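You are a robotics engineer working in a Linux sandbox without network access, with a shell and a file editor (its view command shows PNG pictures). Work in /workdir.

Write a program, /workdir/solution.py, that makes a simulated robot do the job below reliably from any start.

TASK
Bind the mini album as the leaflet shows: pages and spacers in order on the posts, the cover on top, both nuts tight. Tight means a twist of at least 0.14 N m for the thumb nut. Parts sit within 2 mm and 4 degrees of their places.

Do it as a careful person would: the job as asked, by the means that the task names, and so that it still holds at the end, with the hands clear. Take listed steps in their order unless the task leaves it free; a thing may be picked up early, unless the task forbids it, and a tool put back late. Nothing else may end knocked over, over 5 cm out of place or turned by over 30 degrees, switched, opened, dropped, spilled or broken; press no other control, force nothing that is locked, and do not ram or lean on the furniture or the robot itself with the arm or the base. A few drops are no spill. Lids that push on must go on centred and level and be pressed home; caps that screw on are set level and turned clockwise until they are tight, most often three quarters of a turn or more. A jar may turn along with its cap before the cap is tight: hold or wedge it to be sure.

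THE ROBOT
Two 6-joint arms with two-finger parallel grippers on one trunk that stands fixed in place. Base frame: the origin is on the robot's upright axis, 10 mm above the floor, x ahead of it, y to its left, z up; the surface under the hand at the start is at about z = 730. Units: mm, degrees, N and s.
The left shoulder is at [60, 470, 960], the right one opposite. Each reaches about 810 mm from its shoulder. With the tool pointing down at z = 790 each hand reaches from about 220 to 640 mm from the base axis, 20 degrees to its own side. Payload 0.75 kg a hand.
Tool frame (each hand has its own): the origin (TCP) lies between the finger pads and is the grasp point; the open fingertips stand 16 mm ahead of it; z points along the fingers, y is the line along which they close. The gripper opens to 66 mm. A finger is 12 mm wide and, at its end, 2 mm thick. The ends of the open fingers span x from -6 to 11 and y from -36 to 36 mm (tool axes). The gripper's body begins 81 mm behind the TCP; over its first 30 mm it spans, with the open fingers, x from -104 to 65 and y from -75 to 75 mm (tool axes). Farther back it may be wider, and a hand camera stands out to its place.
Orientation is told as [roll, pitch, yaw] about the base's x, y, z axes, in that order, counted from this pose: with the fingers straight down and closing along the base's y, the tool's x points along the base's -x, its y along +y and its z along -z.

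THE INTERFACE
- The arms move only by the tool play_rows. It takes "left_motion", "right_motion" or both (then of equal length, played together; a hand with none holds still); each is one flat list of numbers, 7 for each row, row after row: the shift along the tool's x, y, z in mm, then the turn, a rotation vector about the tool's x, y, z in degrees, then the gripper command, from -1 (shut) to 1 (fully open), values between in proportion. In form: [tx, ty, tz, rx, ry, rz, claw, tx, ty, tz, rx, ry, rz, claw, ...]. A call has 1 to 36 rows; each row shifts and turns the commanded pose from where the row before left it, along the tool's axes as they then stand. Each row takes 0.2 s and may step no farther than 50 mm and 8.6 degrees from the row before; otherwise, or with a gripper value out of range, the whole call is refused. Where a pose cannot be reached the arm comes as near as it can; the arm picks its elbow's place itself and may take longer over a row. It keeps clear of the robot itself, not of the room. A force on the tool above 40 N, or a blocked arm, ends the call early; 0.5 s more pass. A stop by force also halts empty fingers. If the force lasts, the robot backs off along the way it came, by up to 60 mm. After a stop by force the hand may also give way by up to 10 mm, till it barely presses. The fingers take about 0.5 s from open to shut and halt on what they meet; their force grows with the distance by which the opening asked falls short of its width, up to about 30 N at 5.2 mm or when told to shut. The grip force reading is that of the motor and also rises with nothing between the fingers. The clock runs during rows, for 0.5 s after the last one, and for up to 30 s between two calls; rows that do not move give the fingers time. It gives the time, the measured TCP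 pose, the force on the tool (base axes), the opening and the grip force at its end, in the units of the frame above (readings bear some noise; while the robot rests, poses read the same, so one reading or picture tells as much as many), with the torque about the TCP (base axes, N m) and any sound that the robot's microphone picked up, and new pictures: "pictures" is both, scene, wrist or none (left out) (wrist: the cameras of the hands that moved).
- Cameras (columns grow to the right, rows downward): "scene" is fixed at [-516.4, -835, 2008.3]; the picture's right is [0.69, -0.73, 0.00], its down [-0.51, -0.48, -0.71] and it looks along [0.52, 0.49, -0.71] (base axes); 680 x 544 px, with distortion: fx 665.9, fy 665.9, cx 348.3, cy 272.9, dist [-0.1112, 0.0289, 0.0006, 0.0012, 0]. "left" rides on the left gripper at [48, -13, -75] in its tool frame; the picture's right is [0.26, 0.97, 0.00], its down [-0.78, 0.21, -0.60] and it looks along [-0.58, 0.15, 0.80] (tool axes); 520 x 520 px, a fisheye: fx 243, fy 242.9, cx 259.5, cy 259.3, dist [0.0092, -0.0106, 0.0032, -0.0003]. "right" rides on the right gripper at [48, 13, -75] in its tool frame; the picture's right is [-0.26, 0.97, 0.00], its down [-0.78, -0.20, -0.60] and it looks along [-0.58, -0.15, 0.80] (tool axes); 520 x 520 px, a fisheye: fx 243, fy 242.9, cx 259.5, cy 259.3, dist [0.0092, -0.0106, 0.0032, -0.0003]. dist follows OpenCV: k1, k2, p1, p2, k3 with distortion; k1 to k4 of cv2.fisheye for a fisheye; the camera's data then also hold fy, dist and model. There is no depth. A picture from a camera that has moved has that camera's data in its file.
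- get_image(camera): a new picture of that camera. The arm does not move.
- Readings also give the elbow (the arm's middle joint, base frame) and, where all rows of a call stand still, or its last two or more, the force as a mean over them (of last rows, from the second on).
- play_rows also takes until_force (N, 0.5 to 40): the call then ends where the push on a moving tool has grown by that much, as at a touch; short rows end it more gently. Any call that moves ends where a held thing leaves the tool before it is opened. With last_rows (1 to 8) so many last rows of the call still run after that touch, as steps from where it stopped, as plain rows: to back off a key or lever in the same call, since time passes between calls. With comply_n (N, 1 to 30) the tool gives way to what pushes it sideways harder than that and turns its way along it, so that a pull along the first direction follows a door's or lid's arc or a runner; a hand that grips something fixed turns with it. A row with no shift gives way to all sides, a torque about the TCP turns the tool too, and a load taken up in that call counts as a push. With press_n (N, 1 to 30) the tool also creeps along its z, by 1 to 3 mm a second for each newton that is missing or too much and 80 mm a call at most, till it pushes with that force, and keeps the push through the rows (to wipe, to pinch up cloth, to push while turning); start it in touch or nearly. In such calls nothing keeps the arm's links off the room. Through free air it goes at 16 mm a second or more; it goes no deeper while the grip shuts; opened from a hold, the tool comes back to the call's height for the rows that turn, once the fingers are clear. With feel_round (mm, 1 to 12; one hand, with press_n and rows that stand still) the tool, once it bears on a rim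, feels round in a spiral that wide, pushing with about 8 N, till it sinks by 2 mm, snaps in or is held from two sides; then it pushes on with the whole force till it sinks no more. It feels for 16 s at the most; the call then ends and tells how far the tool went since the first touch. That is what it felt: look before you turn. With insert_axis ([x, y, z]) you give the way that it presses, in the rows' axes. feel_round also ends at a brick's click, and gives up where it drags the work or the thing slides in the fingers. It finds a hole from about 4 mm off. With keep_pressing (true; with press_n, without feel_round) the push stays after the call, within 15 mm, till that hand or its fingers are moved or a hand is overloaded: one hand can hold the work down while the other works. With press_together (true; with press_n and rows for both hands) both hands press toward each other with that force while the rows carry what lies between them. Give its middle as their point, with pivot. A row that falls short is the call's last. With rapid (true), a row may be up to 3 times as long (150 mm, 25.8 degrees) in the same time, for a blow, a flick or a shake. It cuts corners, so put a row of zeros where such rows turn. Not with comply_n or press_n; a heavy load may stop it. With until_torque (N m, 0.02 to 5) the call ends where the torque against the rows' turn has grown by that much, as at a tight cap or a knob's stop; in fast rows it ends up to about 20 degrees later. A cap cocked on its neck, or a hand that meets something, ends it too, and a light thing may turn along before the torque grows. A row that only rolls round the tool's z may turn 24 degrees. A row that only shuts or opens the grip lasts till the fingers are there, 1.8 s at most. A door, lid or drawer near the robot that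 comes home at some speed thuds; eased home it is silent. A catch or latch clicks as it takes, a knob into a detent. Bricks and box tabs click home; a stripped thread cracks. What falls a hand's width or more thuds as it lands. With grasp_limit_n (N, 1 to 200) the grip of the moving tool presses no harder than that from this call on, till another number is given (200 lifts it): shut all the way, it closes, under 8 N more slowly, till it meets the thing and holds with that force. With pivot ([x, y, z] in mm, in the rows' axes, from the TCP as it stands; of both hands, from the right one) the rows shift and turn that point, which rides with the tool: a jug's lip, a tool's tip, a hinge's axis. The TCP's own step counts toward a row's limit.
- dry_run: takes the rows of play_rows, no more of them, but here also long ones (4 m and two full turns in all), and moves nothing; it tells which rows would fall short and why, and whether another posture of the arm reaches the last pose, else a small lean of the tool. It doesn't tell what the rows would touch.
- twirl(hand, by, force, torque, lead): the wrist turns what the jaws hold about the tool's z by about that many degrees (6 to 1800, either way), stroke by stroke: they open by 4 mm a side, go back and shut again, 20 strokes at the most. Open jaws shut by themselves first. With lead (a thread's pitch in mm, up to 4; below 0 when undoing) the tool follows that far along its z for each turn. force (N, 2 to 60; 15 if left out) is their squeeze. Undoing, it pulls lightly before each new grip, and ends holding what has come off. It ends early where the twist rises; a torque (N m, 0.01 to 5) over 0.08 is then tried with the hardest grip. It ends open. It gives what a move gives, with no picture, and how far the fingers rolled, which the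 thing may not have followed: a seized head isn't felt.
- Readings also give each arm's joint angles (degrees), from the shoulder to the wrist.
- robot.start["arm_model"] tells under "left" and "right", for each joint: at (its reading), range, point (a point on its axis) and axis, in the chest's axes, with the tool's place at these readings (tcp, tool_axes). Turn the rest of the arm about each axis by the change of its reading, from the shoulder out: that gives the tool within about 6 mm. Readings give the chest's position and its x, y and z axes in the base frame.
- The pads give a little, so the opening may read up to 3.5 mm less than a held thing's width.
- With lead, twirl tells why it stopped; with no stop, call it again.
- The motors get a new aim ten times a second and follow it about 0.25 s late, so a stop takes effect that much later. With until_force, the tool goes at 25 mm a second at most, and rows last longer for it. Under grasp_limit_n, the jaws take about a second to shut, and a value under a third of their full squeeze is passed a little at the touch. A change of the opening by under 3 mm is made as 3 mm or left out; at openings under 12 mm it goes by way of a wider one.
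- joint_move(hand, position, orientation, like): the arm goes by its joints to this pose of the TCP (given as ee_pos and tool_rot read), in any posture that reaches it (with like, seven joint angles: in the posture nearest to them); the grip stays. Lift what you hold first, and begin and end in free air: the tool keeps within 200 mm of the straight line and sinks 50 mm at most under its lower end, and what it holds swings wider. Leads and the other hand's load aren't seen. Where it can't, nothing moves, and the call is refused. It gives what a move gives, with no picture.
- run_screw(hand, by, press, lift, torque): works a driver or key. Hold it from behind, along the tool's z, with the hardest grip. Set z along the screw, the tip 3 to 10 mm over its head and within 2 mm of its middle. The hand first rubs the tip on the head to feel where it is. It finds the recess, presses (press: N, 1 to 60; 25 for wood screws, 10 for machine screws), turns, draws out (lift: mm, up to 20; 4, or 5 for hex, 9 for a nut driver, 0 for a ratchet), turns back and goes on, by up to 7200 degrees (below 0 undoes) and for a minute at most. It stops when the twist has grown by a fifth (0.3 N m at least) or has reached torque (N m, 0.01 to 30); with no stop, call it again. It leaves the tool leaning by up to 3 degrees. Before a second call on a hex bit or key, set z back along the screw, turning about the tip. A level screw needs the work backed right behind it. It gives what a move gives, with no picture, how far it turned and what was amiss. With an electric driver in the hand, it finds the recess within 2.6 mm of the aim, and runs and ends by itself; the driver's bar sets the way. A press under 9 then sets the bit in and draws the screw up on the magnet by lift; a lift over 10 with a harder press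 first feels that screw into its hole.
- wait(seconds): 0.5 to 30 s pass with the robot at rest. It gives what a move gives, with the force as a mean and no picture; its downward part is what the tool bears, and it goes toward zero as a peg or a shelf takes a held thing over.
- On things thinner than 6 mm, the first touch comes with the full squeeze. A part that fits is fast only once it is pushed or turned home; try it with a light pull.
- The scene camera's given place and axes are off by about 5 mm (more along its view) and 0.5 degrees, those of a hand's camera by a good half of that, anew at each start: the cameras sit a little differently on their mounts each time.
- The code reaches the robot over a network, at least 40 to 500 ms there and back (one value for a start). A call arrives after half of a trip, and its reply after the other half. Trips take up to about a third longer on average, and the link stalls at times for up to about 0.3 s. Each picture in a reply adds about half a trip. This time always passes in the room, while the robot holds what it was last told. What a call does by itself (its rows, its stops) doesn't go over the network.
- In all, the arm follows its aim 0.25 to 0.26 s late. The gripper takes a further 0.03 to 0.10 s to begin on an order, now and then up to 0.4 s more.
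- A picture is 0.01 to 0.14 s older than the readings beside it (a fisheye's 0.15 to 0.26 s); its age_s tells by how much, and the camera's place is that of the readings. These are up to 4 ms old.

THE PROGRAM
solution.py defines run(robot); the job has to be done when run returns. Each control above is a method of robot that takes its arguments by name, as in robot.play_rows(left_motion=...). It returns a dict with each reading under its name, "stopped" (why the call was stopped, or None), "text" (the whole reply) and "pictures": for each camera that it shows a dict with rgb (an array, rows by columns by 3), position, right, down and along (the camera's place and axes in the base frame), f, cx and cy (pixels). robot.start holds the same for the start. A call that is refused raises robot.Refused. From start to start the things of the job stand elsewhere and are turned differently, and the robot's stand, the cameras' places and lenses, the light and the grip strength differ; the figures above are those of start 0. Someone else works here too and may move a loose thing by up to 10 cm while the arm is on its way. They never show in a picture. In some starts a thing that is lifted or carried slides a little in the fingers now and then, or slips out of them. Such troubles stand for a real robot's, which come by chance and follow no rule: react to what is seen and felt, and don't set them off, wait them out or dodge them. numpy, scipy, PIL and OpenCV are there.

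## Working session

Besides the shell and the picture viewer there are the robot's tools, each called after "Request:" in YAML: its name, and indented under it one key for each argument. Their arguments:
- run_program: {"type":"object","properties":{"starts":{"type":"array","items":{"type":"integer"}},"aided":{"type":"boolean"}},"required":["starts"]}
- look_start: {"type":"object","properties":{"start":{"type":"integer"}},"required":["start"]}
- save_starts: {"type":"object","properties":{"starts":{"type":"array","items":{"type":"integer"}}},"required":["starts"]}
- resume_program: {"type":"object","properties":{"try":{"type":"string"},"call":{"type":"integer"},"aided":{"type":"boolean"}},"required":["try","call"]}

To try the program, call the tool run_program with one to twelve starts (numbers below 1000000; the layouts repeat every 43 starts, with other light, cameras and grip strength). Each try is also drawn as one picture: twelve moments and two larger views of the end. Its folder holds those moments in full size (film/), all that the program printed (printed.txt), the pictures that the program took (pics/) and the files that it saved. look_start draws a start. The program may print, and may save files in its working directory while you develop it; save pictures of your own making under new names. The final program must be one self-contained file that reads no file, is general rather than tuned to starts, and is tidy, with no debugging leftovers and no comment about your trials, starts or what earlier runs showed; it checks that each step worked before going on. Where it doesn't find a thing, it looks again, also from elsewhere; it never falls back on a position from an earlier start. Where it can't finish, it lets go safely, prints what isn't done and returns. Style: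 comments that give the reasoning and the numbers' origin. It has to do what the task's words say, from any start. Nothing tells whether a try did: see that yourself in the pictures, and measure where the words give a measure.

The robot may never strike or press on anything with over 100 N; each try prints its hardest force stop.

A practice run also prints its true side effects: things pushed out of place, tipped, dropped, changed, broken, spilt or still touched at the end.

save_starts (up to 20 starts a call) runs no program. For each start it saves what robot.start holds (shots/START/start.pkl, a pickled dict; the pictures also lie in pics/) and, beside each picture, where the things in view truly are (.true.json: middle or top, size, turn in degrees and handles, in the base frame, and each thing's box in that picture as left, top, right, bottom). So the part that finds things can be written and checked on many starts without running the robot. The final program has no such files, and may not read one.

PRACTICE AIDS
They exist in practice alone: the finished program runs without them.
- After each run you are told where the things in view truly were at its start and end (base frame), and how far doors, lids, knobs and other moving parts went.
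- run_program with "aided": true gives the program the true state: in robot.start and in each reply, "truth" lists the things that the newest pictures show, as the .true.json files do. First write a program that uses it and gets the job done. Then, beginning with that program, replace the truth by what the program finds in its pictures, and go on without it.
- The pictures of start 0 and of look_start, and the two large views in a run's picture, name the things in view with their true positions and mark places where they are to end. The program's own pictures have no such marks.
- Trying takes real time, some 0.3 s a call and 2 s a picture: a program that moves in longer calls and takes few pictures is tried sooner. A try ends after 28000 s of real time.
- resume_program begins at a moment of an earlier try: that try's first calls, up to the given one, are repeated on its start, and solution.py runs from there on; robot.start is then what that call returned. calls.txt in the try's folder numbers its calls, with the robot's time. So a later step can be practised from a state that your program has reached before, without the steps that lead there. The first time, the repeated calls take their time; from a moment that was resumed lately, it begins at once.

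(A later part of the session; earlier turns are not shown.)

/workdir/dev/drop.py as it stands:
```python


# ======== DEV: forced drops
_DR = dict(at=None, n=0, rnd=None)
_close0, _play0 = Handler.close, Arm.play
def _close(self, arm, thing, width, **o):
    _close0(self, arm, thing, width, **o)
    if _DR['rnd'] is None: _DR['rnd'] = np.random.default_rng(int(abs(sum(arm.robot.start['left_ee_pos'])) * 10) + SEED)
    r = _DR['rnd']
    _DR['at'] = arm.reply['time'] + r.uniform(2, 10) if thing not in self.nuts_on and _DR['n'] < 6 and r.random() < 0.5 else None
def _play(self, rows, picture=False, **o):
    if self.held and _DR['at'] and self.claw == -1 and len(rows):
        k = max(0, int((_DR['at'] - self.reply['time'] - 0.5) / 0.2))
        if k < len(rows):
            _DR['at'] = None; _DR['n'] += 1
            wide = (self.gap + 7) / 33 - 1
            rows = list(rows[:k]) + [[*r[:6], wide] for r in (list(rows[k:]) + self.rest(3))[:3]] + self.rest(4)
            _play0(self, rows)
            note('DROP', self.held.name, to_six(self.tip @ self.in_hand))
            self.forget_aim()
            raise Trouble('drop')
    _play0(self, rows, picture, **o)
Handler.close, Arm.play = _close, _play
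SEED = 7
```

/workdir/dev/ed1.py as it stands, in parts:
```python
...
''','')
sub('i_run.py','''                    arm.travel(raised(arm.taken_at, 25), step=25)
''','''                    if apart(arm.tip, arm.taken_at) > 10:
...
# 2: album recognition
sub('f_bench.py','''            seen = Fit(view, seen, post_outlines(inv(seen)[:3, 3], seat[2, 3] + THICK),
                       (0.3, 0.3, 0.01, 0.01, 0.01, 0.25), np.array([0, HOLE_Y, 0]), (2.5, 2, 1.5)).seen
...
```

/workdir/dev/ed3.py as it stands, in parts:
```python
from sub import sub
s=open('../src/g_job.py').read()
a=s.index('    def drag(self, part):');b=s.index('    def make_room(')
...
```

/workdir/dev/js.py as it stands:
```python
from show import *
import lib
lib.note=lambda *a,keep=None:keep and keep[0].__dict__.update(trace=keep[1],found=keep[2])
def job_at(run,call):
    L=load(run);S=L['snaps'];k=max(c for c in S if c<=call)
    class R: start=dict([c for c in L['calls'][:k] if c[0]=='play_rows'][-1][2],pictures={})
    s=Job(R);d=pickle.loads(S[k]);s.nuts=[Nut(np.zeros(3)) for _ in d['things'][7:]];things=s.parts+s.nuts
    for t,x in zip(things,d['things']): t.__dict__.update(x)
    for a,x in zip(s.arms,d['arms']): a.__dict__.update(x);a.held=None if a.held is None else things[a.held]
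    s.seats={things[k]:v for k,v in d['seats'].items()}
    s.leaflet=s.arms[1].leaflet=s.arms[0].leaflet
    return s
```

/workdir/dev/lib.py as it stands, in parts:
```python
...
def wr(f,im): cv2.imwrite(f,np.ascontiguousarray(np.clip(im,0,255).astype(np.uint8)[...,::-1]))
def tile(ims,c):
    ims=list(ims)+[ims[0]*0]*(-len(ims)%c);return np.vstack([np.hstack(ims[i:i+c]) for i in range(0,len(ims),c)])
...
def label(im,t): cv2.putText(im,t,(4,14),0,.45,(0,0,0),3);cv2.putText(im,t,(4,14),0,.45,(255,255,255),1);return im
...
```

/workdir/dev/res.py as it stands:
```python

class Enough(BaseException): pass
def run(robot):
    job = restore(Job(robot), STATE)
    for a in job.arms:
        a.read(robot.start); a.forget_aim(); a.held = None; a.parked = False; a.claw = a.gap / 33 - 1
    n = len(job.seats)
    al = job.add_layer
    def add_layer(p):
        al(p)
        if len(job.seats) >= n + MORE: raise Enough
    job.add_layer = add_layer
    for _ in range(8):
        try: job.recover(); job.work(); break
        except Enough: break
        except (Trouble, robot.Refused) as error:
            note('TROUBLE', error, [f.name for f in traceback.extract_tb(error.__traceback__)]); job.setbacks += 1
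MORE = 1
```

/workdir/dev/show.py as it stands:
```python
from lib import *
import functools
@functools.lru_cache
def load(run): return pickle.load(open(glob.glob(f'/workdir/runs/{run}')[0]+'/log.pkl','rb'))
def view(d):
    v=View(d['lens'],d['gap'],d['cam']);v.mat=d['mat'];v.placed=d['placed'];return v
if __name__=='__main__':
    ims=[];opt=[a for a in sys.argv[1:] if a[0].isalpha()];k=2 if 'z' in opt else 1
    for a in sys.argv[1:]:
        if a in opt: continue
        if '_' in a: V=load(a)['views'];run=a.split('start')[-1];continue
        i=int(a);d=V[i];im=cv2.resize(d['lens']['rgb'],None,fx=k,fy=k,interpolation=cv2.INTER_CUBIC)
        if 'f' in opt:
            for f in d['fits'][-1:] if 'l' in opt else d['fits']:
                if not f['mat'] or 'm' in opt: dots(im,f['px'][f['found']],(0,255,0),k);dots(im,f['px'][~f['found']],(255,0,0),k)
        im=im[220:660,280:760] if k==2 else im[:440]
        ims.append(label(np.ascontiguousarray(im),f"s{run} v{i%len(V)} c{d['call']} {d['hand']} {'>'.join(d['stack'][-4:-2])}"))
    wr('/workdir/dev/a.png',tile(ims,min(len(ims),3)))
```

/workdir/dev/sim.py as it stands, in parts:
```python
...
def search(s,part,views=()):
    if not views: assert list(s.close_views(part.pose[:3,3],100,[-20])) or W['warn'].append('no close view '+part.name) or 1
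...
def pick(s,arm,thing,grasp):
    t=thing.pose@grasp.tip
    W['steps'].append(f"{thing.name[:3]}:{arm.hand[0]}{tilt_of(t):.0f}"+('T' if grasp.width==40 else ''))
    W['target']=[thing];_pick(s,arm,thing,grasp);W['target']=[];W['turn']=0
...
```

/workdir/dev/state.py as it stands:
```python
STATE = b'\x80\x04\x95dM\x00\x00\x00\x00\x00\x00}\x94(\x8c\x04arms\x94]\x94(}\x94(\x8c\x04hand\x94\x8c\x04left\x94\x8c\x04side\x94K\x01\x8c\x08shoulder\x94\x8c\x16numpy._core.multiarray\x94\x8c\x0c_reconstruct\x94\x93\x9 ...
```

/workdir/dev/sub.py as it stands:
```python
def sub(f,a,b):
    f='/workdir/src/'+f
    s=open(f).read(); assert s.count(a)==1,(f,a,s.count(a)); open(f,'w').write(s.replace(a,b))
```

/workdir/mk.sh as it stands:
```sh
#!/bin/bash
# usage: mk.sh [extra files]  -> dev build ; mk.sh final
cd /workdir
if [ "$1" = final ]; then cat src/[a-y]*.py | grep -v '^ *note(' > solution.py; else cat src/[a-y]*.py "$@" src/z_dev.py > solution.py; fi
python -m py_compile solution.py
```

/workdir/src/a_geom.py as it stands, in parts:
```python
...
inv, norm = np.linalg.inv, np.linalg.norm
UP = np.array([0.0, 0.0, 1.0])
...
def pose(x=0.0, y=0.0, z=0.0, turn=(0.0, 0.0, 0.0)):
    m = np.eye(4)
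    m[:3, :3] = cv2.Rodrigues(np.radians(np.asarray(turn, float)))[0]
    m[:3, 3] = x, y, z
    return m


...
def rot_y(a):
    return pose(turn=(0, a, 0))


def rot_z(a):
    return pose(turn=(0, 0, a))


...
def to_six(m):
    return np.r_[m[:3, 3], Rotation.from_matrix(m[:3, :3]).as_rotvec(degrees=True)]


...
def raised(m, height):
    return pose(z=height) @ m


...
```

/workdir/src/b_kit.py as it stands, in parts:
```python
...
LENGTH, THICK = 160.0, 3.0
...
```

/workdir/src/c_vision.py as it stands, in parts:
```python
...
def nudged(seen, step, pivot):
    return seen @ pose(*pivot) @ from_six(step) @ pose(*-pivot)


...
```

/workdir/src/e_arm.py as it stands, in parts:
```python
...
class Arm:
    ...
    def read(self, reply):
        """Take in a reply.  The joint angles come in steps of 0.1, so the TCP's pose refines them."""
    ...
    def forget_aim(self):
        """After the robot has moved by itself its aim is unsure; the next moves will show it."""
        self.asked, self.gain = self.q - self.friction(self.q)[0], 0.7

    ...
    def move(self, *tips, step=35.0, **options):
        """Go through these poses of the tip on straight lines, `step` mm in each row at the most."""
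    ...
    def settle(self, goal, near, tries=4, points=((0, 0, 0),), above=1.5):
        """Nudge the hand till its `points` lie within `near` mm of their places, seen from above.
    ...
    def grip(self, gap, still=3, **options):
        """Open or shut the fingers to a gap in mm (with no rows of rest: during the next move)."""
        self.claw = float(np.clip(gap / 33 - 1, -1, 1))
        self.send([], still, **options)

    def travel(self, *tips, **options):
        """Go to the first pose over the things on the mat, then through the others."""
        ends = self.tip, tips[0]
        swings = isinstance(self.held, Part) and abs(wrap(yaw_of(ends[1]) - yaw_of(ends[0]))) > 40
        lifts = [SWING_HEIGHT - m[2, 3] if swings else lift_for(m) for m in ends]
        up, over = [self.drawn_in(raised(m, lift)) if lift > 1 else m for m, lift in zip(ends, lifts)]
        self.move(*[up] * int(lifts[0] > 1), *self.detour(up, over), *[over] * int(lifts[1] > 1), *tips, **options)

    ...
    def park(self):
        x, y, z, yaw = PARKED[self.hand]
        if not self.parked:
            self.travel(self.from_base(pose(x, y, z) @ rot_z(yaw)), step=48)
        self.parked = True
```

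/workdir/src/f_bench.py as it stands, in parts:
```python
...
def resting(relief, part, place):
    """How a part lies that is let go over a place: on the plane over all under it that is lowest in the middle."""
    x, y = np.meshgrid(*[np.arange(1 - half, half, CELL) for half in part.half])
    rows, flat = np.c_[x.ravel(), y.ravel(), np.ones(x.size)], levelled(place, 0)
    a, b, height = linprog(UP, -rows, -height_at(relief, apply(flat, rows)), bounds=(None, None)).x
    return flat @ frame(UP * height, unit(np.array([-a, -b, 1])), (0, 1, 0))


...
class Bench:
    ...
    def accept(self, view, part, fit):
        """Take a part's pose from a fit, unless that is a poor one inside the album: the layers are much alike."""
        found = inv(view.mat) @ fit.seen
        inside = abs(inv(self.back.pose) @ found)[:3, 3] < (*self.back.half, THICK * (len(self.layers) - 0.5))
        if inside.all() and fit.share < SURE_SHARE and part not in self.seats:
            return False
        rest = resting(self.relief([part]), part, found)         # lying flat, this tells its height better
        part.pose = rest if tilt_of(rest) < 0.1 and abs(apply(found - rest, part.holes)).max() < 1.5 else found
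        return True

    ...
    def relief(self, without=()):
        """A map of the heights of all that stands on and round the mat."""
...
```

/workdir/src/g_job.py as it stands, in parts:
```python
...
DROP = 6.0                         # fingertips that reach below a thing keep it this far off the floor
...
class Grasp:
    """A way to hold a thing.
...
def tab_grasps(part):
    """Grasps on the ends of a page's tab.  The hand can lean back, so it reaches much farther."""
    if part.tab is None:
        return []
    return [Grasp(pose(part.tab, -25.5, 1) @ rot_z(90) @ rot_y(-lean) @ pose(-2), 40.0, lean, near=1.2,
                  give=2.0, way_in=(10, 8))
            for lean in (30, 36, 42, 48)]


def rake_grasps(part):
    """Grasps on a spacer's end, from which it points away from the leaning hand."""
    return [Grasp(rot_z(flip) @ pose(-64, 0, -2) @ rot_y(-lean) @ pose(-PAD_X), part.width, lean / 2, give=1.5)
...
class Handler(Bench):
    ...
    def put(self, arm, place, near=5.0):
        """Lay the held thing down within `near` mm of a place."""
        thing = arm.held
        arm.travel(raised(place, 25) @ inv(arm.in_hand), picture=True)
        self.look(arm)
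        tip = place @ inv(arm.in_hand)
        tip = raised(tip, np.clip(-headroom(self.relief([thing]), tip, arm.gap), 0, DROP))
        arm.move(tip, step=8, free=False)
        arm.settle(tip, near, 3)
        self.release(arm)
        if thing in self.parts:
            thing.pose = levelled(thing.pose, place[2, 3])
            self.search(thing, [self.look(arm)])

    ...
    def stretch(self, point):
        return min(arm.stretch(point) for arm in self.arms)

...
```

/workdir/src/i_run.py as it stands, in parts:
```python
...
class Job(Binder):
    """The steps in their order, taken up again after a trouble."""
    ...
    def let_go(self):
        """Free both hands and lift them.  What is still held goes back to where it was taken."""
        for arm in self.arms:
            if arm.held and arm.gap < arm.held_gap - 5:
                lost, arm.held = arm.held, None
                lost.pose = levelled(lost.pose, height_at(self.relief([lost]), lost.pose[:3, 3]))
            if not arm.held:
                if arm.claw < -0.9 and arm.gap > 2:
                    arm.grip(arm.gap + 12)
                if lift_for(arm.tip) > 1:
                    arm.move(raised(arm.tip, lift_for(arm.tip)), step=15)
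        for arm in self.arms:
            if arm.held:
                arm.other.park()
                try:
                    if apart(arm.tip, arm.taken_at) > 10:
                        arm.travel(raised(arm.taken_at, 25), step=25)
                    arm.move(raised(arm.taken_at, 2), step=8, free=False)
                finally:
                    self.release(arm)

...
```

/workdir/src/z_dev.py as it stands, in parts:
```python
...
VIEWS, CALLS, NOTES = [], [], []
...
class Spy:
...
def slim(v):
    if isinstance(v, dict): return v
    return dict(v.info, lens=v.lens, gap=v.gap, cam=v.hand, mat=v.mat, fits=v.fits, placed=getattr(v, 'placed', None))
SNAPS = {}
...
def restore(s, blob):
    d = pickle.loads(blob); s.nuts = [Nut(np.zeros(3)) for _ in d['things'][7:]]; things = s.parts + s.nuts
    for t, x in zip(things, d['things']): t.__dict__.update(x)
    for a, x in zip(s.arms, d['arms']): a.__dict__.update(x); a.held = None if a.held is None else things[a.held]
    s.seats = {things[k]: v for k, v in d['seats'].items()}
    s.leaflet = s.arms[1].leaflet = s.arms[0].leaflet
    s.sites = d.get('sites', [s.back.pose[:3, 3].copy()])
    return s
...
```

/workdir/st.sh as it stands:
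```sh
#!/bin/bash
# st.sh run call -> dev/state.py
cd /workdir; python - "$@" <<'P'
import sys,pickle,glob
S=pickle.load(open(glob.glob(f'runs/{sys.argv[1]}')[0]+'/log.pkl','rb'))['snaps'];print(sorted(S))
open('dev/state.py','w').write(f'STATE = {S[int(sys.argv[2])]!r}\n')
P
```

```bash
cd /workdir/dev && python - <<'E'
from show import *
L=load('062_start38')
for i in list(range(15,23)):
    n,k,r=L['calls'][i];h='right';m=np.reshape(k[h+'_motion'],(-1,7))
    print(i+1,r['time'],r[h+'_joint angles'],r[h+'_ft_force'],r[h+'_ft_torque'])
print(L['calls'][17][2]['text'][:200])
import glob
ims=[label(cv2.imread(f'/workdir/runs/062_start38/pics/{n}.png')[:440,:,::-1].copy(),n) for n in ('024_right','031_right','034_right')]
wr('a.png',tile(ims,3))
E
cat jumps.py
```

```text
16 45.9 [38.5, 52.8, 0.0, 58.2, -18.7, 45.2, 38.1] [-10.7, -8.5, 2.7] [-0.14, 0.16, -0.09]
17 47.9 [38.5, 55.7, 0.0, 58.2, -20.0, 41.7, 39.5] [0.6, 0.5, 2.7] [-0.11, 0.2, -0.07]
18 49.2 [38.5, 55.7, 0.0, 60.2, -20.5, 39.5, 39.7] [7.1, 5.3, 0.8] [-0.12, 0.13, -0.1]
19 50.5 [38.6, 55.7, 0.0, 60.5, -21.1, 38.7, 40.4] [5.9, 4.6, -0.3] [-0.11, 0.19, -0.08]
20 52.3 [38.2, 57.5, 0.0, 57.3, -21.4, 38.2, 40.4] [-14.6, -12.2, 4.3] [0.16, -0.08, 0.0]
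21 53.5 [38.2, 57.5, 0.0, 57.5, -21.8, 37.7, 40.5] [7.1, 6.4, 6.4] [0.0, 0.13, -0.05]
22 54.7 [38.3, 57.5, 0.0, 57.7, -21.7, 38.4, 40.7] [2.3, 2.6, 2.1] [0.17, -0.13, 0.07]
23 56.7 [38.1, 57.5, 0.0, 57.7, -21.7, 38.9, 40.3] [3.1, 1.9, 1.2] [-0.03, 0.07, -0.06]
time: 49.2
left_ee_pos: [358.0, 396.1, 973.9]
left_tool_rot: [2.7, -1.0, -46.2]
left_ft_force: [7.3, -1.7, 0.8]
left_ft_torque: [-0.01, -0.26, 0.0]
left_finger_gap: 60.6
left_finger_force: 0.0
left_jo
from js import *
for run in sorted(glob.glob('/workdir/runs/'+sys.argv[1])):
    run=run.split('/')[-1];seen=set()
    for i,d in enumerate(load(run)['views']):
        if d['placed'] is None: continue
        j=to_six(inv(d['mat'])@d['cam']@inv(d['guess']));j[:3]=(inv(d['mat'])@d['cam']-d['guess'])[:3,3]
        if norm(j[:3])>(6 if d['hand'] in seen else 20) or not d['placed']:
            print(run[4:],i,d['hand'][0],d['stack'][-3],d['placed'],d['guess'][:3,3].round(),j.round(1),[(round(float(f['share']),2),int(f['found'].sum()),((inv(f['seen'])@d['cam'])[:3,3]-d['guess'][:3,3]).round().astype(int).tolist()) for f in d['fits'] if f['mat']])
        seen.add(d['hand'])
    load.cache_clear()
```

View /workdir/dev/a.png

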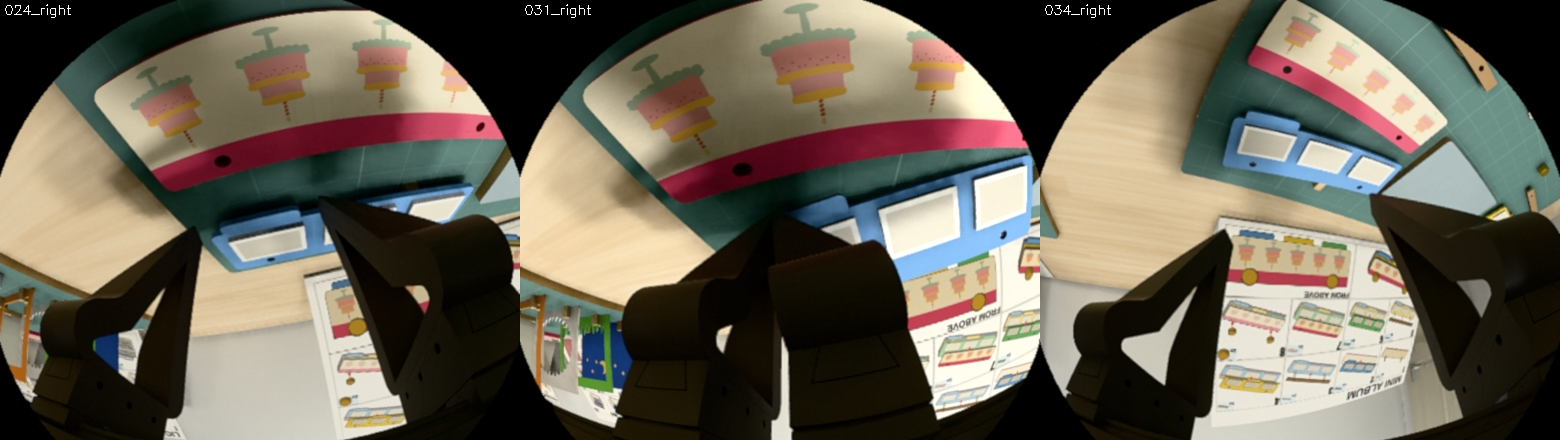

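```bash
cd /workdir/dev && python - <<'E'
from sub import sub
sub('i_run.py','''            if not arm.held:
                if arm.claw < -0.9 and arm.gap > 2:
                    arm.grip(arm.gap + 12)
''','''            if not arm.held:
                if arm.claw < -0.9:                            # even shut fingers may have caught a post
                    arm.grip(arm.gap + 12)
''')
E
cat > tabtest.py <<'E'

def run(robot):
    robot = Spy(robot)
    job = restore(Job(robot), STATE)
    for a in job.arms:
        a.read(robot.start); a.forget_aim(); a.held = None; a.parked = False; a.claw = a.gap / 33 - 1
    part = next(p for p in job.parts if p not in job.seats); home = part.pose
    try:
      for k in range(16):
        lean = (30, 36, 42, 48)[k // 2 % 4]
        y, z = [(-25, lean / 12 - 3.5), (-24.2, lean / 12 - 4)][k % 2]
        g = Grasp(pose(part.tab, y, z) @ rot_z(90) @ rot_y(-lean) @ pose(-2), 40.0, lean, near=1.2, give=2.0, way_in=(10, 8))
        arm = min(job.arms, key=lambda a: a.stretch(part.pose[:3, 3]))
        try:
            job.pick(arm, part, g)
            at = [n for n in NOTES if '  at' in n][-1]
            gap = arm.gap
            arm.travel(raised(pose(0, -60) @ arm.tip, 40))
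            job.put(arm, home, 1.5)
            print(k, lean, y, z, at, gap, 'put', to_six(inv(home) @ part.pose).round(1))
        except Trouble as e:
            print(k, lean, y, z, [n for n in NOTES if '  at' in n][-1], e)
            job.let_go(); job.search(part)
        arm.park()
    finally:
        open('notes.txt', 'w').write('\n'.join(NOTES) + '\n')
        pickle.dump(dict(views=[slim(v) for v in VIEWS], calls=CALLS, snaps=SNAPS), open('log.pkl', 'wb'))
E
cd .. && ./st.sh 062_start38 14 && ./mk.sh dev/state.py dev/tabtest.py
```

```text
[4, 14, 27, 40]
```

Request:
resume_program:
  try: "062_start38"
  call: 14

```text
start 38: the program ran to its end; ended at 470 s after 193 calls; force stops 0; side effects: none; picture: runs/063_start38/film.png
truly, at the start (base frame, mm): album back cover middle [536.0, 146.0, 775.0], turned -79.0 degrees; album page middle [620.0, -47.0, 763.0], turned -79.0 degrees; spacer strip middle [380.0, 325.0, 761.0], turned -79.0 degrees; album page middle [455.0, 339.0, 763.0], turned -79.0 degrees; spacer strip middle [456.0, -78.0, 761.0], turned -79.0 degrees; album page middle [544.0, 356.0, 761.0], turned -79.0 degrees; album front cover middle [535.0, -63.0, 761.0], turned -79.0 degrees; thumb nut middle [347.0, 114.0, 758.0], turned -10.0 degrees; thumb nut middle [367.0, 205.0, 758.0], turned -158.0 degrees; album project board middle [477.0, 134.0, 751.0], turned -79.0 degrees
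truly, at the end (base frame, mm): album back cover middle [382.0, -4.0, 767.0], turned -80.0 degrees; album page middle [625.0, -47.0, 763.0], turned -79.0 degrees; spacer strip middle [381.0, 323.0, 761.0], turned -79.0 degrees; album page middle [456.0, 337.0, 763.0], turned -79.0 degrees; spacer strip middle [456.0, -80.0, 761.0], turned -79.0 degrees; album page middle [544.0, 354.0, 761.0], turned -79.0 degrees; album front cover middle [535.0, -65.0, 761.0], turned -79.0 degrees; thumb nut middle [368.0, 203.0, 758.0], turned -158.0 degrees; battery light bar middle [633.0, -419.0, 760.0], turned -79.0 degrees; album project board middle [477.0, 132.0, 751.0], turned -79.0 degrees; tree layer middle [679.0, -410.0, 802.0], turned -79.0 degrees; scalloped mount middle [726.0, -401.0, 802.0], turned -79.0 degrees
0 30 -25 -1.0 [c12 v1]   at [ 4.77  0.64  1.74  0.12 -0.68 -0.09] the right arm was stopped (stopped in row 4 (right hand): the held thing left the tool)
1 30 -24.2 -1.5 [c38 v5]   at [-0.84 -1.42 -0.29 -0.09  0.17 -0.35] 38.6 put [-0.6  1.5  0.   0.  -0.  -0.7]
2 36 -25 -0.5 [c76 v10]   at [ 0.24  0.1  -0.46 -0.11  0.13 -0.05] 38.6 put [-2.3  3.2 -0.   0.   0.   1.1]
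3 36 -24.2 -1.0 [c108 v15]   at [-0.28 -1.54  0.11 -0.18  0.18  0.21] 38.6 put [-0.1  2.   0.   0.   0.   1.2]
4 42 -25 0.0 [c130 v20]   at [ 0.54  0.86  0.28  0.13 -0.01 -0.17] 38.6 put [-1.3  3.2 -0.   0.   0.  -0.6]
5 42 -24.2 -0.5 [c158 v25]   at [ 0.6   1.05 -0.57  0.   -0.14  0.05] 38.6 put [-3.3  2.6 -0.   0.   0.   2.3]
6 48 -25 0.5 [c158 v25]   at [ 0.6   1.05 -0.57  0.   -0.14  0.05] the blue page is not where it was
7 48 -24.2 0.0 [c158 v25]   at [ 0.6   1.05 -0.57  0.   -0.14  0.05] the blue page is not where it was
8 30 -25 -1.0 [c210 v36]   at [-1.85  0.51 -0.37  0.07  0.22 -0.02] 38.6 put [ 0.   1.   0.   0.  -0.  -0.6]
9 30 -24.2 -1.5 [c244 v41]   at [ 0.79  1.84 -1.04  0.08 -0.07  0.17] 38.3 put [ 0.1  1.   0.   0.  -0.  -0.8]
10 36 -25 -0.5 [c272 v46]   at [-0.76  0.42 -0.52 -0.06 -0.03  0.01] 38.6 put [0.6 1.6 0.  0.  0.  0.6]
11 36 -24.2 -1.0 [c296 v51]   at [-1.17 -0.21 -0.79 -0.29  0.22 -0.33] 38.6 put [-2.   1.6 -0.   0.   0.   0.7]
12 42 -25 0.0 [c318 v56]   at [ 1.66  1.26  0.3   0.24 -0.17 -0.02] 38.6 put [-2.2  1.3 -0.   0.   0.   1.2]
13 42 -24.2 -0.5 [c344 v61]   at [-0.25  1.68  0.34 -0.01  0.06  0.21] 38.6 put [-1.8  4.8 -0.   0.   0.   0.3]
14 48 -25 0.5 [c344 v61]   at [-0.25  1.68  0.34 -0.01  0.06  0.21] the blue page is not where it was
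15 48 -24.2 0.0 [c344 v61]   at [-0.25  1.68  0.34 -0.01  0.06  0.21] the blue page is not where it was
```

```bash
cd /workdir/dev && python - <<'E'
from sub import sub
sub('g_job.py','''    """Grasps on the ends of a page's tab.  The hand can lean back, so it reaches much farther."""
    if part.tab is None:
        return []
    return [Grasp(pose(part.tab, -25.5, 1) @ rot_z(90) @ rot_y(-lean) @ pose(-2), 40.0, lean, near=1.2,
                  give=2.0, way_in=(10, 8))
            for lean in (30, 36, 42, 48)]
''','''    """Grasps on the ends of a page's tab.  The hand can lean back, so it reaches much farther.

    The fingertips go as low as the risers allow, or they would ride up on the page and tip it.
    """
    if part.tab is None:
        return []
    return [Grasp(pose(part.tab, -24.7, lean / 12 - 3.7) @ rot_z(90) @ rot_y(-lean) @ pose(-2), 40.0, lean,
                  near=1.2, give=4.0, way_in=(10, up))
            for lean, up in ((30, 8), (36, 8), (42, 12), (48, 21))]
''')
E
grep -v "regrasp\|holder\|stroke\|stops so far\|down \|held\|spot" ../runs/062_start8/notes.txt | cut -c1-170 | tail -52
```

```text
[c142 v66]   locate second spacer 0.41 0.10 47.00 [ 8.57 -4.59  9.84 14.14  7.69  2.32]
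[c142 v66]   find second spacer 0.86 0.83 100.00 [-26.11 -85.99   0.71 -17.47   0.23   0.52]
[c142 v66]   plan second spacer inf None
[c142 v66]   plan second spacer inf None
[c142 v66] TROUBLE the second spacer is out of reach ['run', 'work', 'g', 'add_layer', 'bring_layer', 'relay', 'shove']
[c143 v67]   locate second spacer 0.82 0.80 94.56 [-0.18 -0.1  -0.02  0.    0.   -0.01]
[c143 v67]   locate second spacer 0.89 0.86 102.73 [-0.02  0.06 -0.64  7.09 -0.4  -0.19]
[c143 v67]   under 0.03 0.69 0.09
[c143 v67] # add_layer
[c143 v67]   plan second spacer inf None
[c143 v67]   plan second spacer inf None
[c143 v67] TROUBLE the second spacer is out of reach ['run', 'work', 'g', 'add_layer', 'bring_layer', 'relay', 'shove']
[c144 v68]   locate second spacer 0.90 0.87 103.80 [ 0.08  0.01  0.05  0.   -0.01  0.03]
[c144 v68]   under 0.01 0.73 0.14
[c144 v68] # add_layer
[c144 v68]   plan second spacer inf None
[c144 v68]   plan second spacer inf None
[c144 v68] TROUBLE the second spacer is out of reach ['run', 'work', 'g', 'add_layer', 'bring_layer', 'relay', 'shove']
[c145 v69]   locate second spacer 0.90 0.88 103.72 [-0.03 -0.03  0.05  0.   -0.01 -0.02]
[c145 v69]   under 0.06 0.74 0.20
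[c145 v69] # add_layer
[c145 v69]   plan second spacer inf None
[c145 v69]   plan second spacer inf None
[c145 v69] TROUBLE the second spacer is out of reach ['run', 'work', 'g', 'add_layer', 'bring_layer', 'relay', 'shove']
[c146 v70]   locate second spacer 0.90 0.88 103.82 [-0.01  0.    0.04  0.   -0.01 -0.02]
[c146 v70]   under 0.06 0.66 0.24
[c146 v70] # add_layer
[c146 v70]   plan second spacer 191.16 ('left', array([-65.93, -86.68,  -0.99, -10.03, -30.1 ,   3.06]), array([-68., -56.,   0.,   0.,   0.,   0.]))
[c147 v71]   locate second spacer 0.93 0.87 94.61 [-0.09 -0.1  -0.02  0.01  0.03 -0.  ]
[c148 v72]   locate second spacer 0.92 0.76 89.54 [-0.18  0.03  0.04  0.01  0.02  0.01]
[c153 v72]   at [ 0.41 -0.02  1.1  -0.12 -0.02 -0.06]
[c154 v72] TROUBLE the left arm was stopped (stopped in row 1 (left hand): the force on the tool passed its limit at 40 N (the readings are from after the stop)) ['run', 
[c157 v73]   locate second spacer 0.95 0.94 109.77 [ 0.64 -3.98 -0.05  0.   -0.    2.27]
[c157 v73]   under 0.03 0.72 0.94
[c157 v73] # add_layer
[c157 v73]   plan second spacer 95.33 ('left', array([-83.1 , -93.27,  -1.21, -10.35,   0.07,   2.63]), array([-88., -28.,   0.,   0.,   0.,   0.]))
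[c158 v74]   locate second spacer 0.95 0.93 104.31 [-0.33 -0.17 -0.03  0.    0.   -0.08]
[c159 v75]   locate second spacer 0.80 0.77 86.30 [-0.08  0.06 -0.03  0.   -0.    0.05]
[c159 v75]   locate second spacer 0.78 0.72 84.54 [ 1.    0.64 -1.52  8.6  -0.74 -0.11]
[c159 v75]   locate second spacer 0.78 0.72 84.54 [ 1.06  0.6  -1.62  7.61 -0.82 -0.14]
[c161 v75]   at [-1.01 -0.08  1.24  0.06  0.07 -0.01]
[c162 v75] TROUBLE the fingers did not close on the second spacer (0.0 mm) ['run', 'work', 'g', 'add_layer', 'bring_layer', 'relay', 'carry', 'pick', '_close', 'close']
[c164 v76]   locate second spacer 0.93 0.92 107.18 [-0.05  1.08  0.09  0.   -0.03  7.75]
[c164 v76]   under 0.03 0.57 0.79
[c164 v76] # add_layer
[c164 v76]   plan second spacer 116.81 ('left', array([ -88.01, -100.93,   -0.34,  -13.41,  -11.22, -169.32]), array([-56., -60.,   0.,   0.,   0.,   0.]))
[c165 v77]   locate second spacer 0.88 0.62 65.00 [-0.15  0.13 -0.02  0.   -0.01 -0.49]
[c166 v78]   locate second spacer 0.64 0.40 44.00 [ 0.09  0.05 -0.04  0.   -0.01  0.  ]
[c166 v78]   locate second spacer 0.75 0.50 53.00 [-1.58 -0.02 -3.19  2.34 -1.4   0.07]
[c166 v78]   locate second spacer 0.75 0.50 53.00 [-1.61  0.14 -3.07  6.63 -1.7   0.14]
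[c166 v78] TROUBLE the second spacer is not where it was ['run', 'work', 'g', 'add_layer', 'bring_layer', 'relay', 'carry', 'pick']
[c168 v78] cpu 14.15
```

```bash
cd /workdir/dev && grep -v "regrasp\|holder\|stroke\|stops so far\|down \|held\|spot\|locate" ../runs/062_start8/notes.txt | cut -c1-170 | tail -46 | head -14; python show.py 062_start8 63 65 68 72 75 78 f l
```

```text
[c127 v59]   at [ 0.54 -1.09 -1.25 -0.17  0.14 -0.34]
[c129 v60] # thread
[c130 v61]   album 0.98 0.92 [ 0.07 -0.2  -0.01  0.   -0.01 -0.19]
[c132 v62] DROP second spacer [ 20.68 -98.51  33.91   0.29   0.2   -0.4 ]
[c132 v62] TROUBLE drop ['run', 'work', 'g', 'add_layer', 'bring_layer', 'g', 'thread', 'move', 'follow', 'send', '_play']
[c134 v63]   under 0.14 0.67 -0.26
[c134 v63] # add_layer
[c134 v63]   plan second spacer inf None
[c134 v63]   plan second spacer inf None
[c134 v63]   shove 39.00 right [112.72 -82.14   0.     0.     0.    90.12] [ 52.75 -82.27   0.7    0.     0.    90.12]
[c137 v64]   slid [ 55.71 -81.07   0.22  -0.19  -0.51  90.33]
[c140 v65]   find second spacer 0.42 0.28 30.78 [119.56 159.43   1.63 -12.69   1.62   4.02]
[c142 v66]   find second spacer 0.86 0.83 100.00 [-26.11 -85.99   0.71 -17.47   0.23   0.52]
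[c142 v66]   plan second spacer inf None
```

View /workdir/dev/a.png

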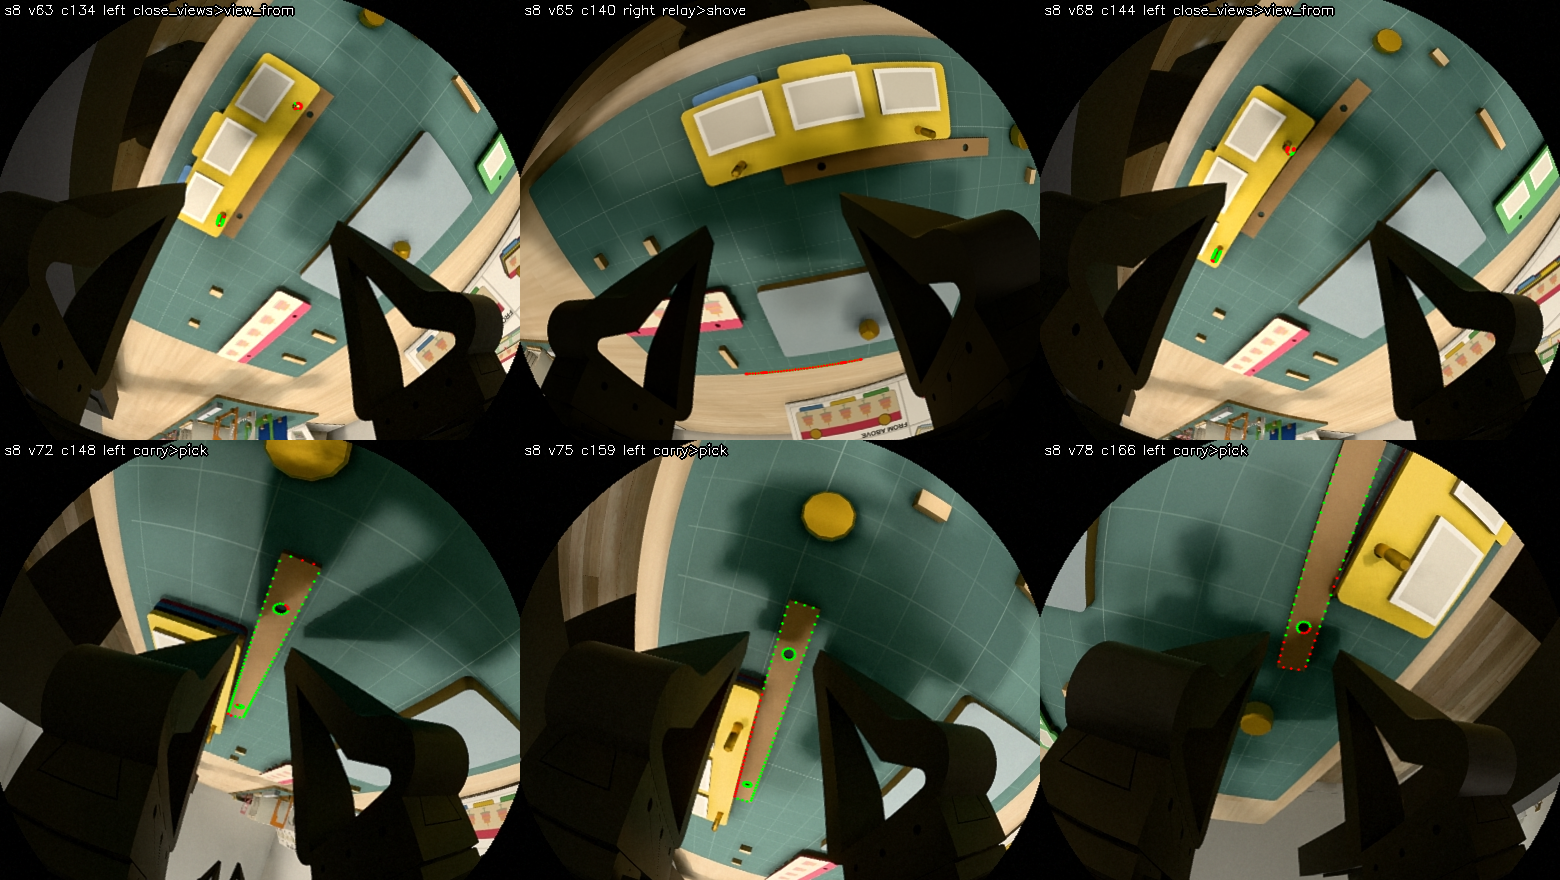

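```bash
cd /workdir/dev && python - <<'E'
from sub import sub
sub('f_bench.py','''        rest = resting(self.relief([part]), part, found)         # lying''','''        if part in self.spacers and abs(found[2, 1]) < 0.35:     # so narrow a part's side wall passes for a roll
            found = nudged(found, (0, 0, 0, -np.degrees(found[2, 1]), 0, 0), UP * THICK)
        rest = resting(self.relief([part]), part, found)         # lying''')
E
cd .. && ./st.sh 062_start8 143 && echo "MORE = 2" >> dev/state.py && sed -i '/^MORE/d' dev/res.py && ./mk.sh dev/state.py dev/res.py
```

```text
[6, 33, 39, 45, 56, 62, 68, 83, 95, 101, 106, 113, 118, 124, 129, 134, 143, 144, 145, 146, 157, 164]
```

Request:
resume_program:
  try: "062_start8"
  call: 143

```text
start 8: the program ran to its end; ended at 391 s after 41 calls; force stops 0; side effects: none; picture: runs/064_start8/film.png
truly, at the start (base frame, mm): album back cover middle [450.0, 30.0, 771.0], turned -98.0 degrees; album page middle [466.0, -180.0, 759.0], turned -98.0 degrees; spacer strip middle [361.0, 250.0, 757.0], turned -98.0 degrees; album page middle [437.0, 239.0, 759.0], turned -98.0 degrees; spacer strip middle [301.0, -156.0, 757.0], turned -98.0 degrees; album page middle [526.0, 226.0, 757.0], turned -98.0 degrees; album front cover middle [380.0, -167.0, 757.0], turned -98.0 degrees; thumb nut middle [276.0, 20.0, 755.0], turned 69.0 degrees; thumb nut middle [582.0, 51.0, 746.0], turned -79.0 degrees; album project board middle [390.0, 38.0, 747.0], turned -98.0 degrees
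truly, at the end (base frame, mm): album back cover middle [263.0, 37.0, 763.0], turned -99.0 degrees; album page middle [260.0, 38.0, 754.0], turned -98.0 degrees; spacer strip middle [282.0, 35.0, 761.0], turned -99.0 degrees; album page middle [260.0, 38.0, 760.0], turned -99.0 degrees; spacer strip middle [281.0, 35.0, 755.0], turned -98.0 degrees; album page middle [260.0, 38.0, 764.0], turned -99.0 degrees; album front cover middle [380.0, -167.0, 757.0], turned -98.0 degrees; thumb nut middle [462.0, 21.0, 765.0], turned -131.0 degrees; album project board middle [391.0, 38.0, 747.0], turned -98.0 degrees; tree layer middle [456.0, -549.0, 798.0], turned -97.0 degrees; battery light bar middle [409.0, -543.0, 756.0], turned -97.0 degrees; scalloped mount middle [503.0, -555.0, 798.0], turned -97.0 degrees; grass layer middle [554.0, -561.0, 798.0], turned -97.0 degrees; sky layer middle [598.0, -567.0, 798.0], turned -97.0 degrees; light box case middle [453.0, -755.0, 801.0], turned -97.0 degrees
```

```bash
cd /workdir/dev && grep -v "regrasp\|holder\|stroke\|stops so far\|down \|spot" ../runs/062_start21/notes.txt | cut -c1-210 | grep -B12 -A6 "force on the tool" | head -40; grep -h "TROUBLE.*force" ../runs/062_start21/notes.txt | cut -c150-; cd ..; sed -i 's/^SEED = .*/SEED = 11/' dev/drop.py && ./mk.sh dev/drop.py
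```

```text
[c31 v15]   locate blue page 0.26 0.13 40.14 [ 3.42 -1.04  8.25 23.67  1.72 -0.43]
[c31 v15]   find blue page 0.77 0.73 109.30 [ -46.71 -135.58   20.31   29.89   -0.06    0.26]
[c31 v15]   under 0.26 0.17 20.31
[c31 v15] # lay_back_cover
[c31 v15] site [-12.  40.   8.] 646.12 [-20. -60.   0.] 581.73 552.86 [ -46.67 -117.17    0.      0.      0.      0.22]
[c31 v15] # add_layer
[c31 v15]   plan blue page 56.96 ('right', array([ -49.41, -134.34,   18.14,    0.09,   46.36, -173.66]), array([ 172., -116.,    0.,    0.,    0.,    0.]))
[c32 v16]   locate blue page 0.93 0.86 195.00 [-0.84 -1.18 -0.45 -0.04  0.02 -0.06]
[c33 v17]   locate blue page 0.91 0.86 209.00 [-0.22 -0.12 -0.53 -0.15  0.06 -0.08]
[c36 v17]   at [ 0.71 -1.79  2.06 -0.43 -0.3   0.15]
[c37 v18]   held 0.91 0.89 [  0.73  -0.59   1.38 -11.37  -0.48  -0.03]
[c39 v19]   held 0.92 0.88 [ 0.11 -0.04  0.11 -0.08 -0.    0.01]
[c42 v19] TROUBLE the right arm was stopped (stopped in row 4 (right hand): the force on the tool passed its limit at 50 N (the readings are from after the stop)) ['run', 'work', 'g', 'add_layer', 'bring_layer'
[c45 v20]   locate blue page 0.97 0.96 222.63 [-1.2  13.2   0.1  -0.01  0.02  1.25]
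[c47 v21]   locate back cover 0.90 0.88 111.85 [  0.67 -21.9   -0.1   -0.    -0.03  -0.37]
[c47 v21] # lay_back_cover
[c47 v21] site [ -48. -120.    0.] 554.56 [ -32. -120.    0.] 546.37 565.36 [ -45.92 -139.07    0.      0.      0.     -0.14]
[c47 v21]   plan back cover 5.73 ('left', array([ -43.22, -139.08,   -2.5 ,    0.  ,    0.  ,   -0.14]), array([ -48., -120.,    0.,    0.,    0.,    0.]))
[c48 v22]   locate back cover 0.89 0.89 135.83 [ 0.04 -0.01 -0.15  0.03 -0.02  0.03]
er the stop)) ['run', 'work', 'g', 'add_layer', 'bring_layer', 'relay', 'carry', 'put', 'settle', 'send', '_play', 'play']
```

```bash
cd /workdir/dev && cat > cl.py <<'E'
from show import *
L=load(sys.argv[1])
for i in range(int(sys.argv[2])-1,int(sys.argv[3])):
    n,k,r=L['calls'][i];h='left' if 'left_motion' in k else 'right';m=np.reshape(k[h+'_motion'],(-1,7))
    print(i+1,h[0],len(m),m[:,:6].sum(0).round(1),round(m[-1,6],2),r[h+'_ee_pos'],r[h+'_tool_rot'],r[h+'_finger_gap'],np.delete(r[h+'_joint angles'],2),r[h+'_ft_force'])
E
python cl.py 062_start21 38 44; python show.py 062_start21 17 19 20 f l
```

```text
38 r 5 [ -5.  -35.7 -48.2   1.7  -2.4   1.3] -1.0 [301.8, 22.0, 815.9] [-33.1, 3.2, 96.6] 48.0 [ 74.8  43.3  77.6 -39.5  55.5  -0.8] [0.5, 3.7, -4.7]
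39 r 12 [229.4  18.7  60.7 -21.3   0.8  -2.8] -1.0 [334.2, -200.8, 791.4] [-12.9, 2.6, 98.4] 48.0 [ 49.9  21.3 119.3 -19.6  32.9 -33. ] [2.2, 2.6, 3.6]
40 r 5 [-1.7  5.  18.4 -0.1  0.  -0.1] -1.0 [334.0, -200.3, 776.5] [-13.1, 2.7, 98.6] 48.0 [ 50.1  23.7 119.4 -21.3  30.5 -31.1] [-1.2, -0.5, 14.4]
41 r 2 [-0.2  0.9  2.3 -0.1  0.1  0.2] -1.0 [334.0, -200.2, 776.5] [-13.1, 2.8, 98.7] 48.0 [ 50.1  23.7 119.4 -21.5  30.5 -31. ] [-5.5, -9.5, 19.5]
42 r 7 [-0.2  0.9  2.2 -0.1  0.1  0.3] -1.0 [331.6, -198.1, 774.9] [-12.9, 2.8, 98.4] 27.0 [ 50.6  24.  119.3 -21.4  30.7 -30.3] [2.4, 3.0, 1.7]
43 r 3 [0. 0. 0. 0. 0. 0.] 0.18 [332.2, -198.4, 775.5] [-12.9, 2.7, 98.6] 38.5 [ 50.4  23.9 119.2 -21.1  30.7 -30.9] [0.2, -2.3, 2.4]
44 r 6 [  1.5 -19.6 -59.3   1.1  -0.7   0.7] 0.18 [332.3, -201.7, 825.4] [-12.5, 3.2, 98.3] 39.0 [ 50.1  16.5 118.1 -17.   39.4 -35.9] [-0.3, -1.8, -6.7]
```

View /workdir/dev/a.png

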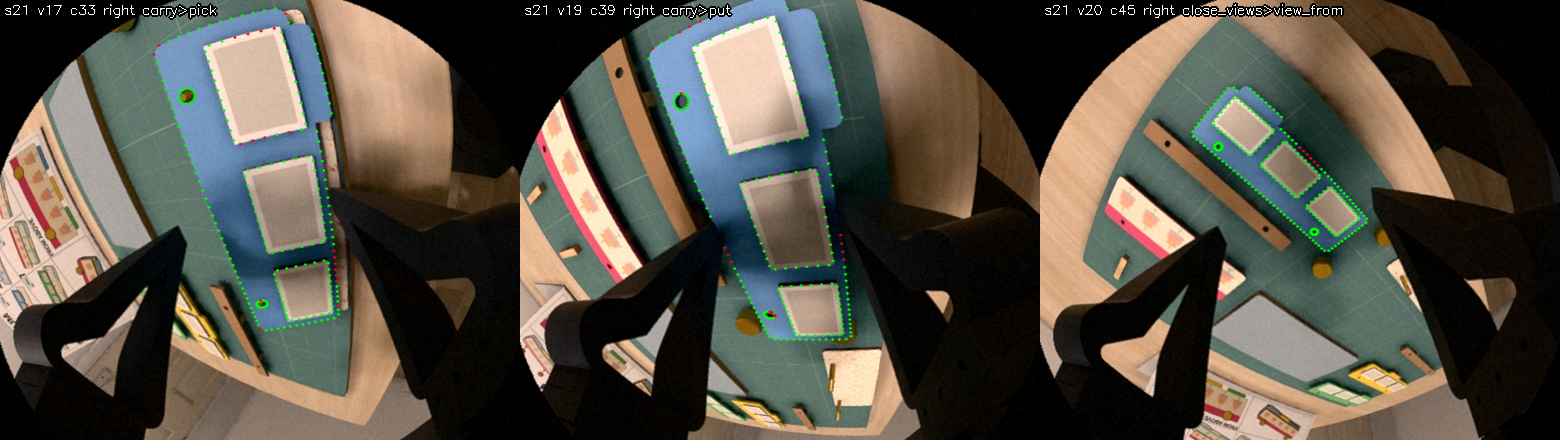

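```bash
cd /workdir/dev && python - <<'E'
from sub import sub
sub('g_job.py','''tip, arm.gap), 0, DROP))
        arm.move(tip, step=8, free=False)
        arm.settle(tip, near, 3)''','''tip, arm.gap), 0, 2 * DROP))
        arm.move(tip, step=8, free=False)
        arm.settle(tip, near, 2, above=4 if thing in self.parts else 1.5)''')
E
cd .. && ./mk.sh dev/drop.py
```

```text
(no output)
```

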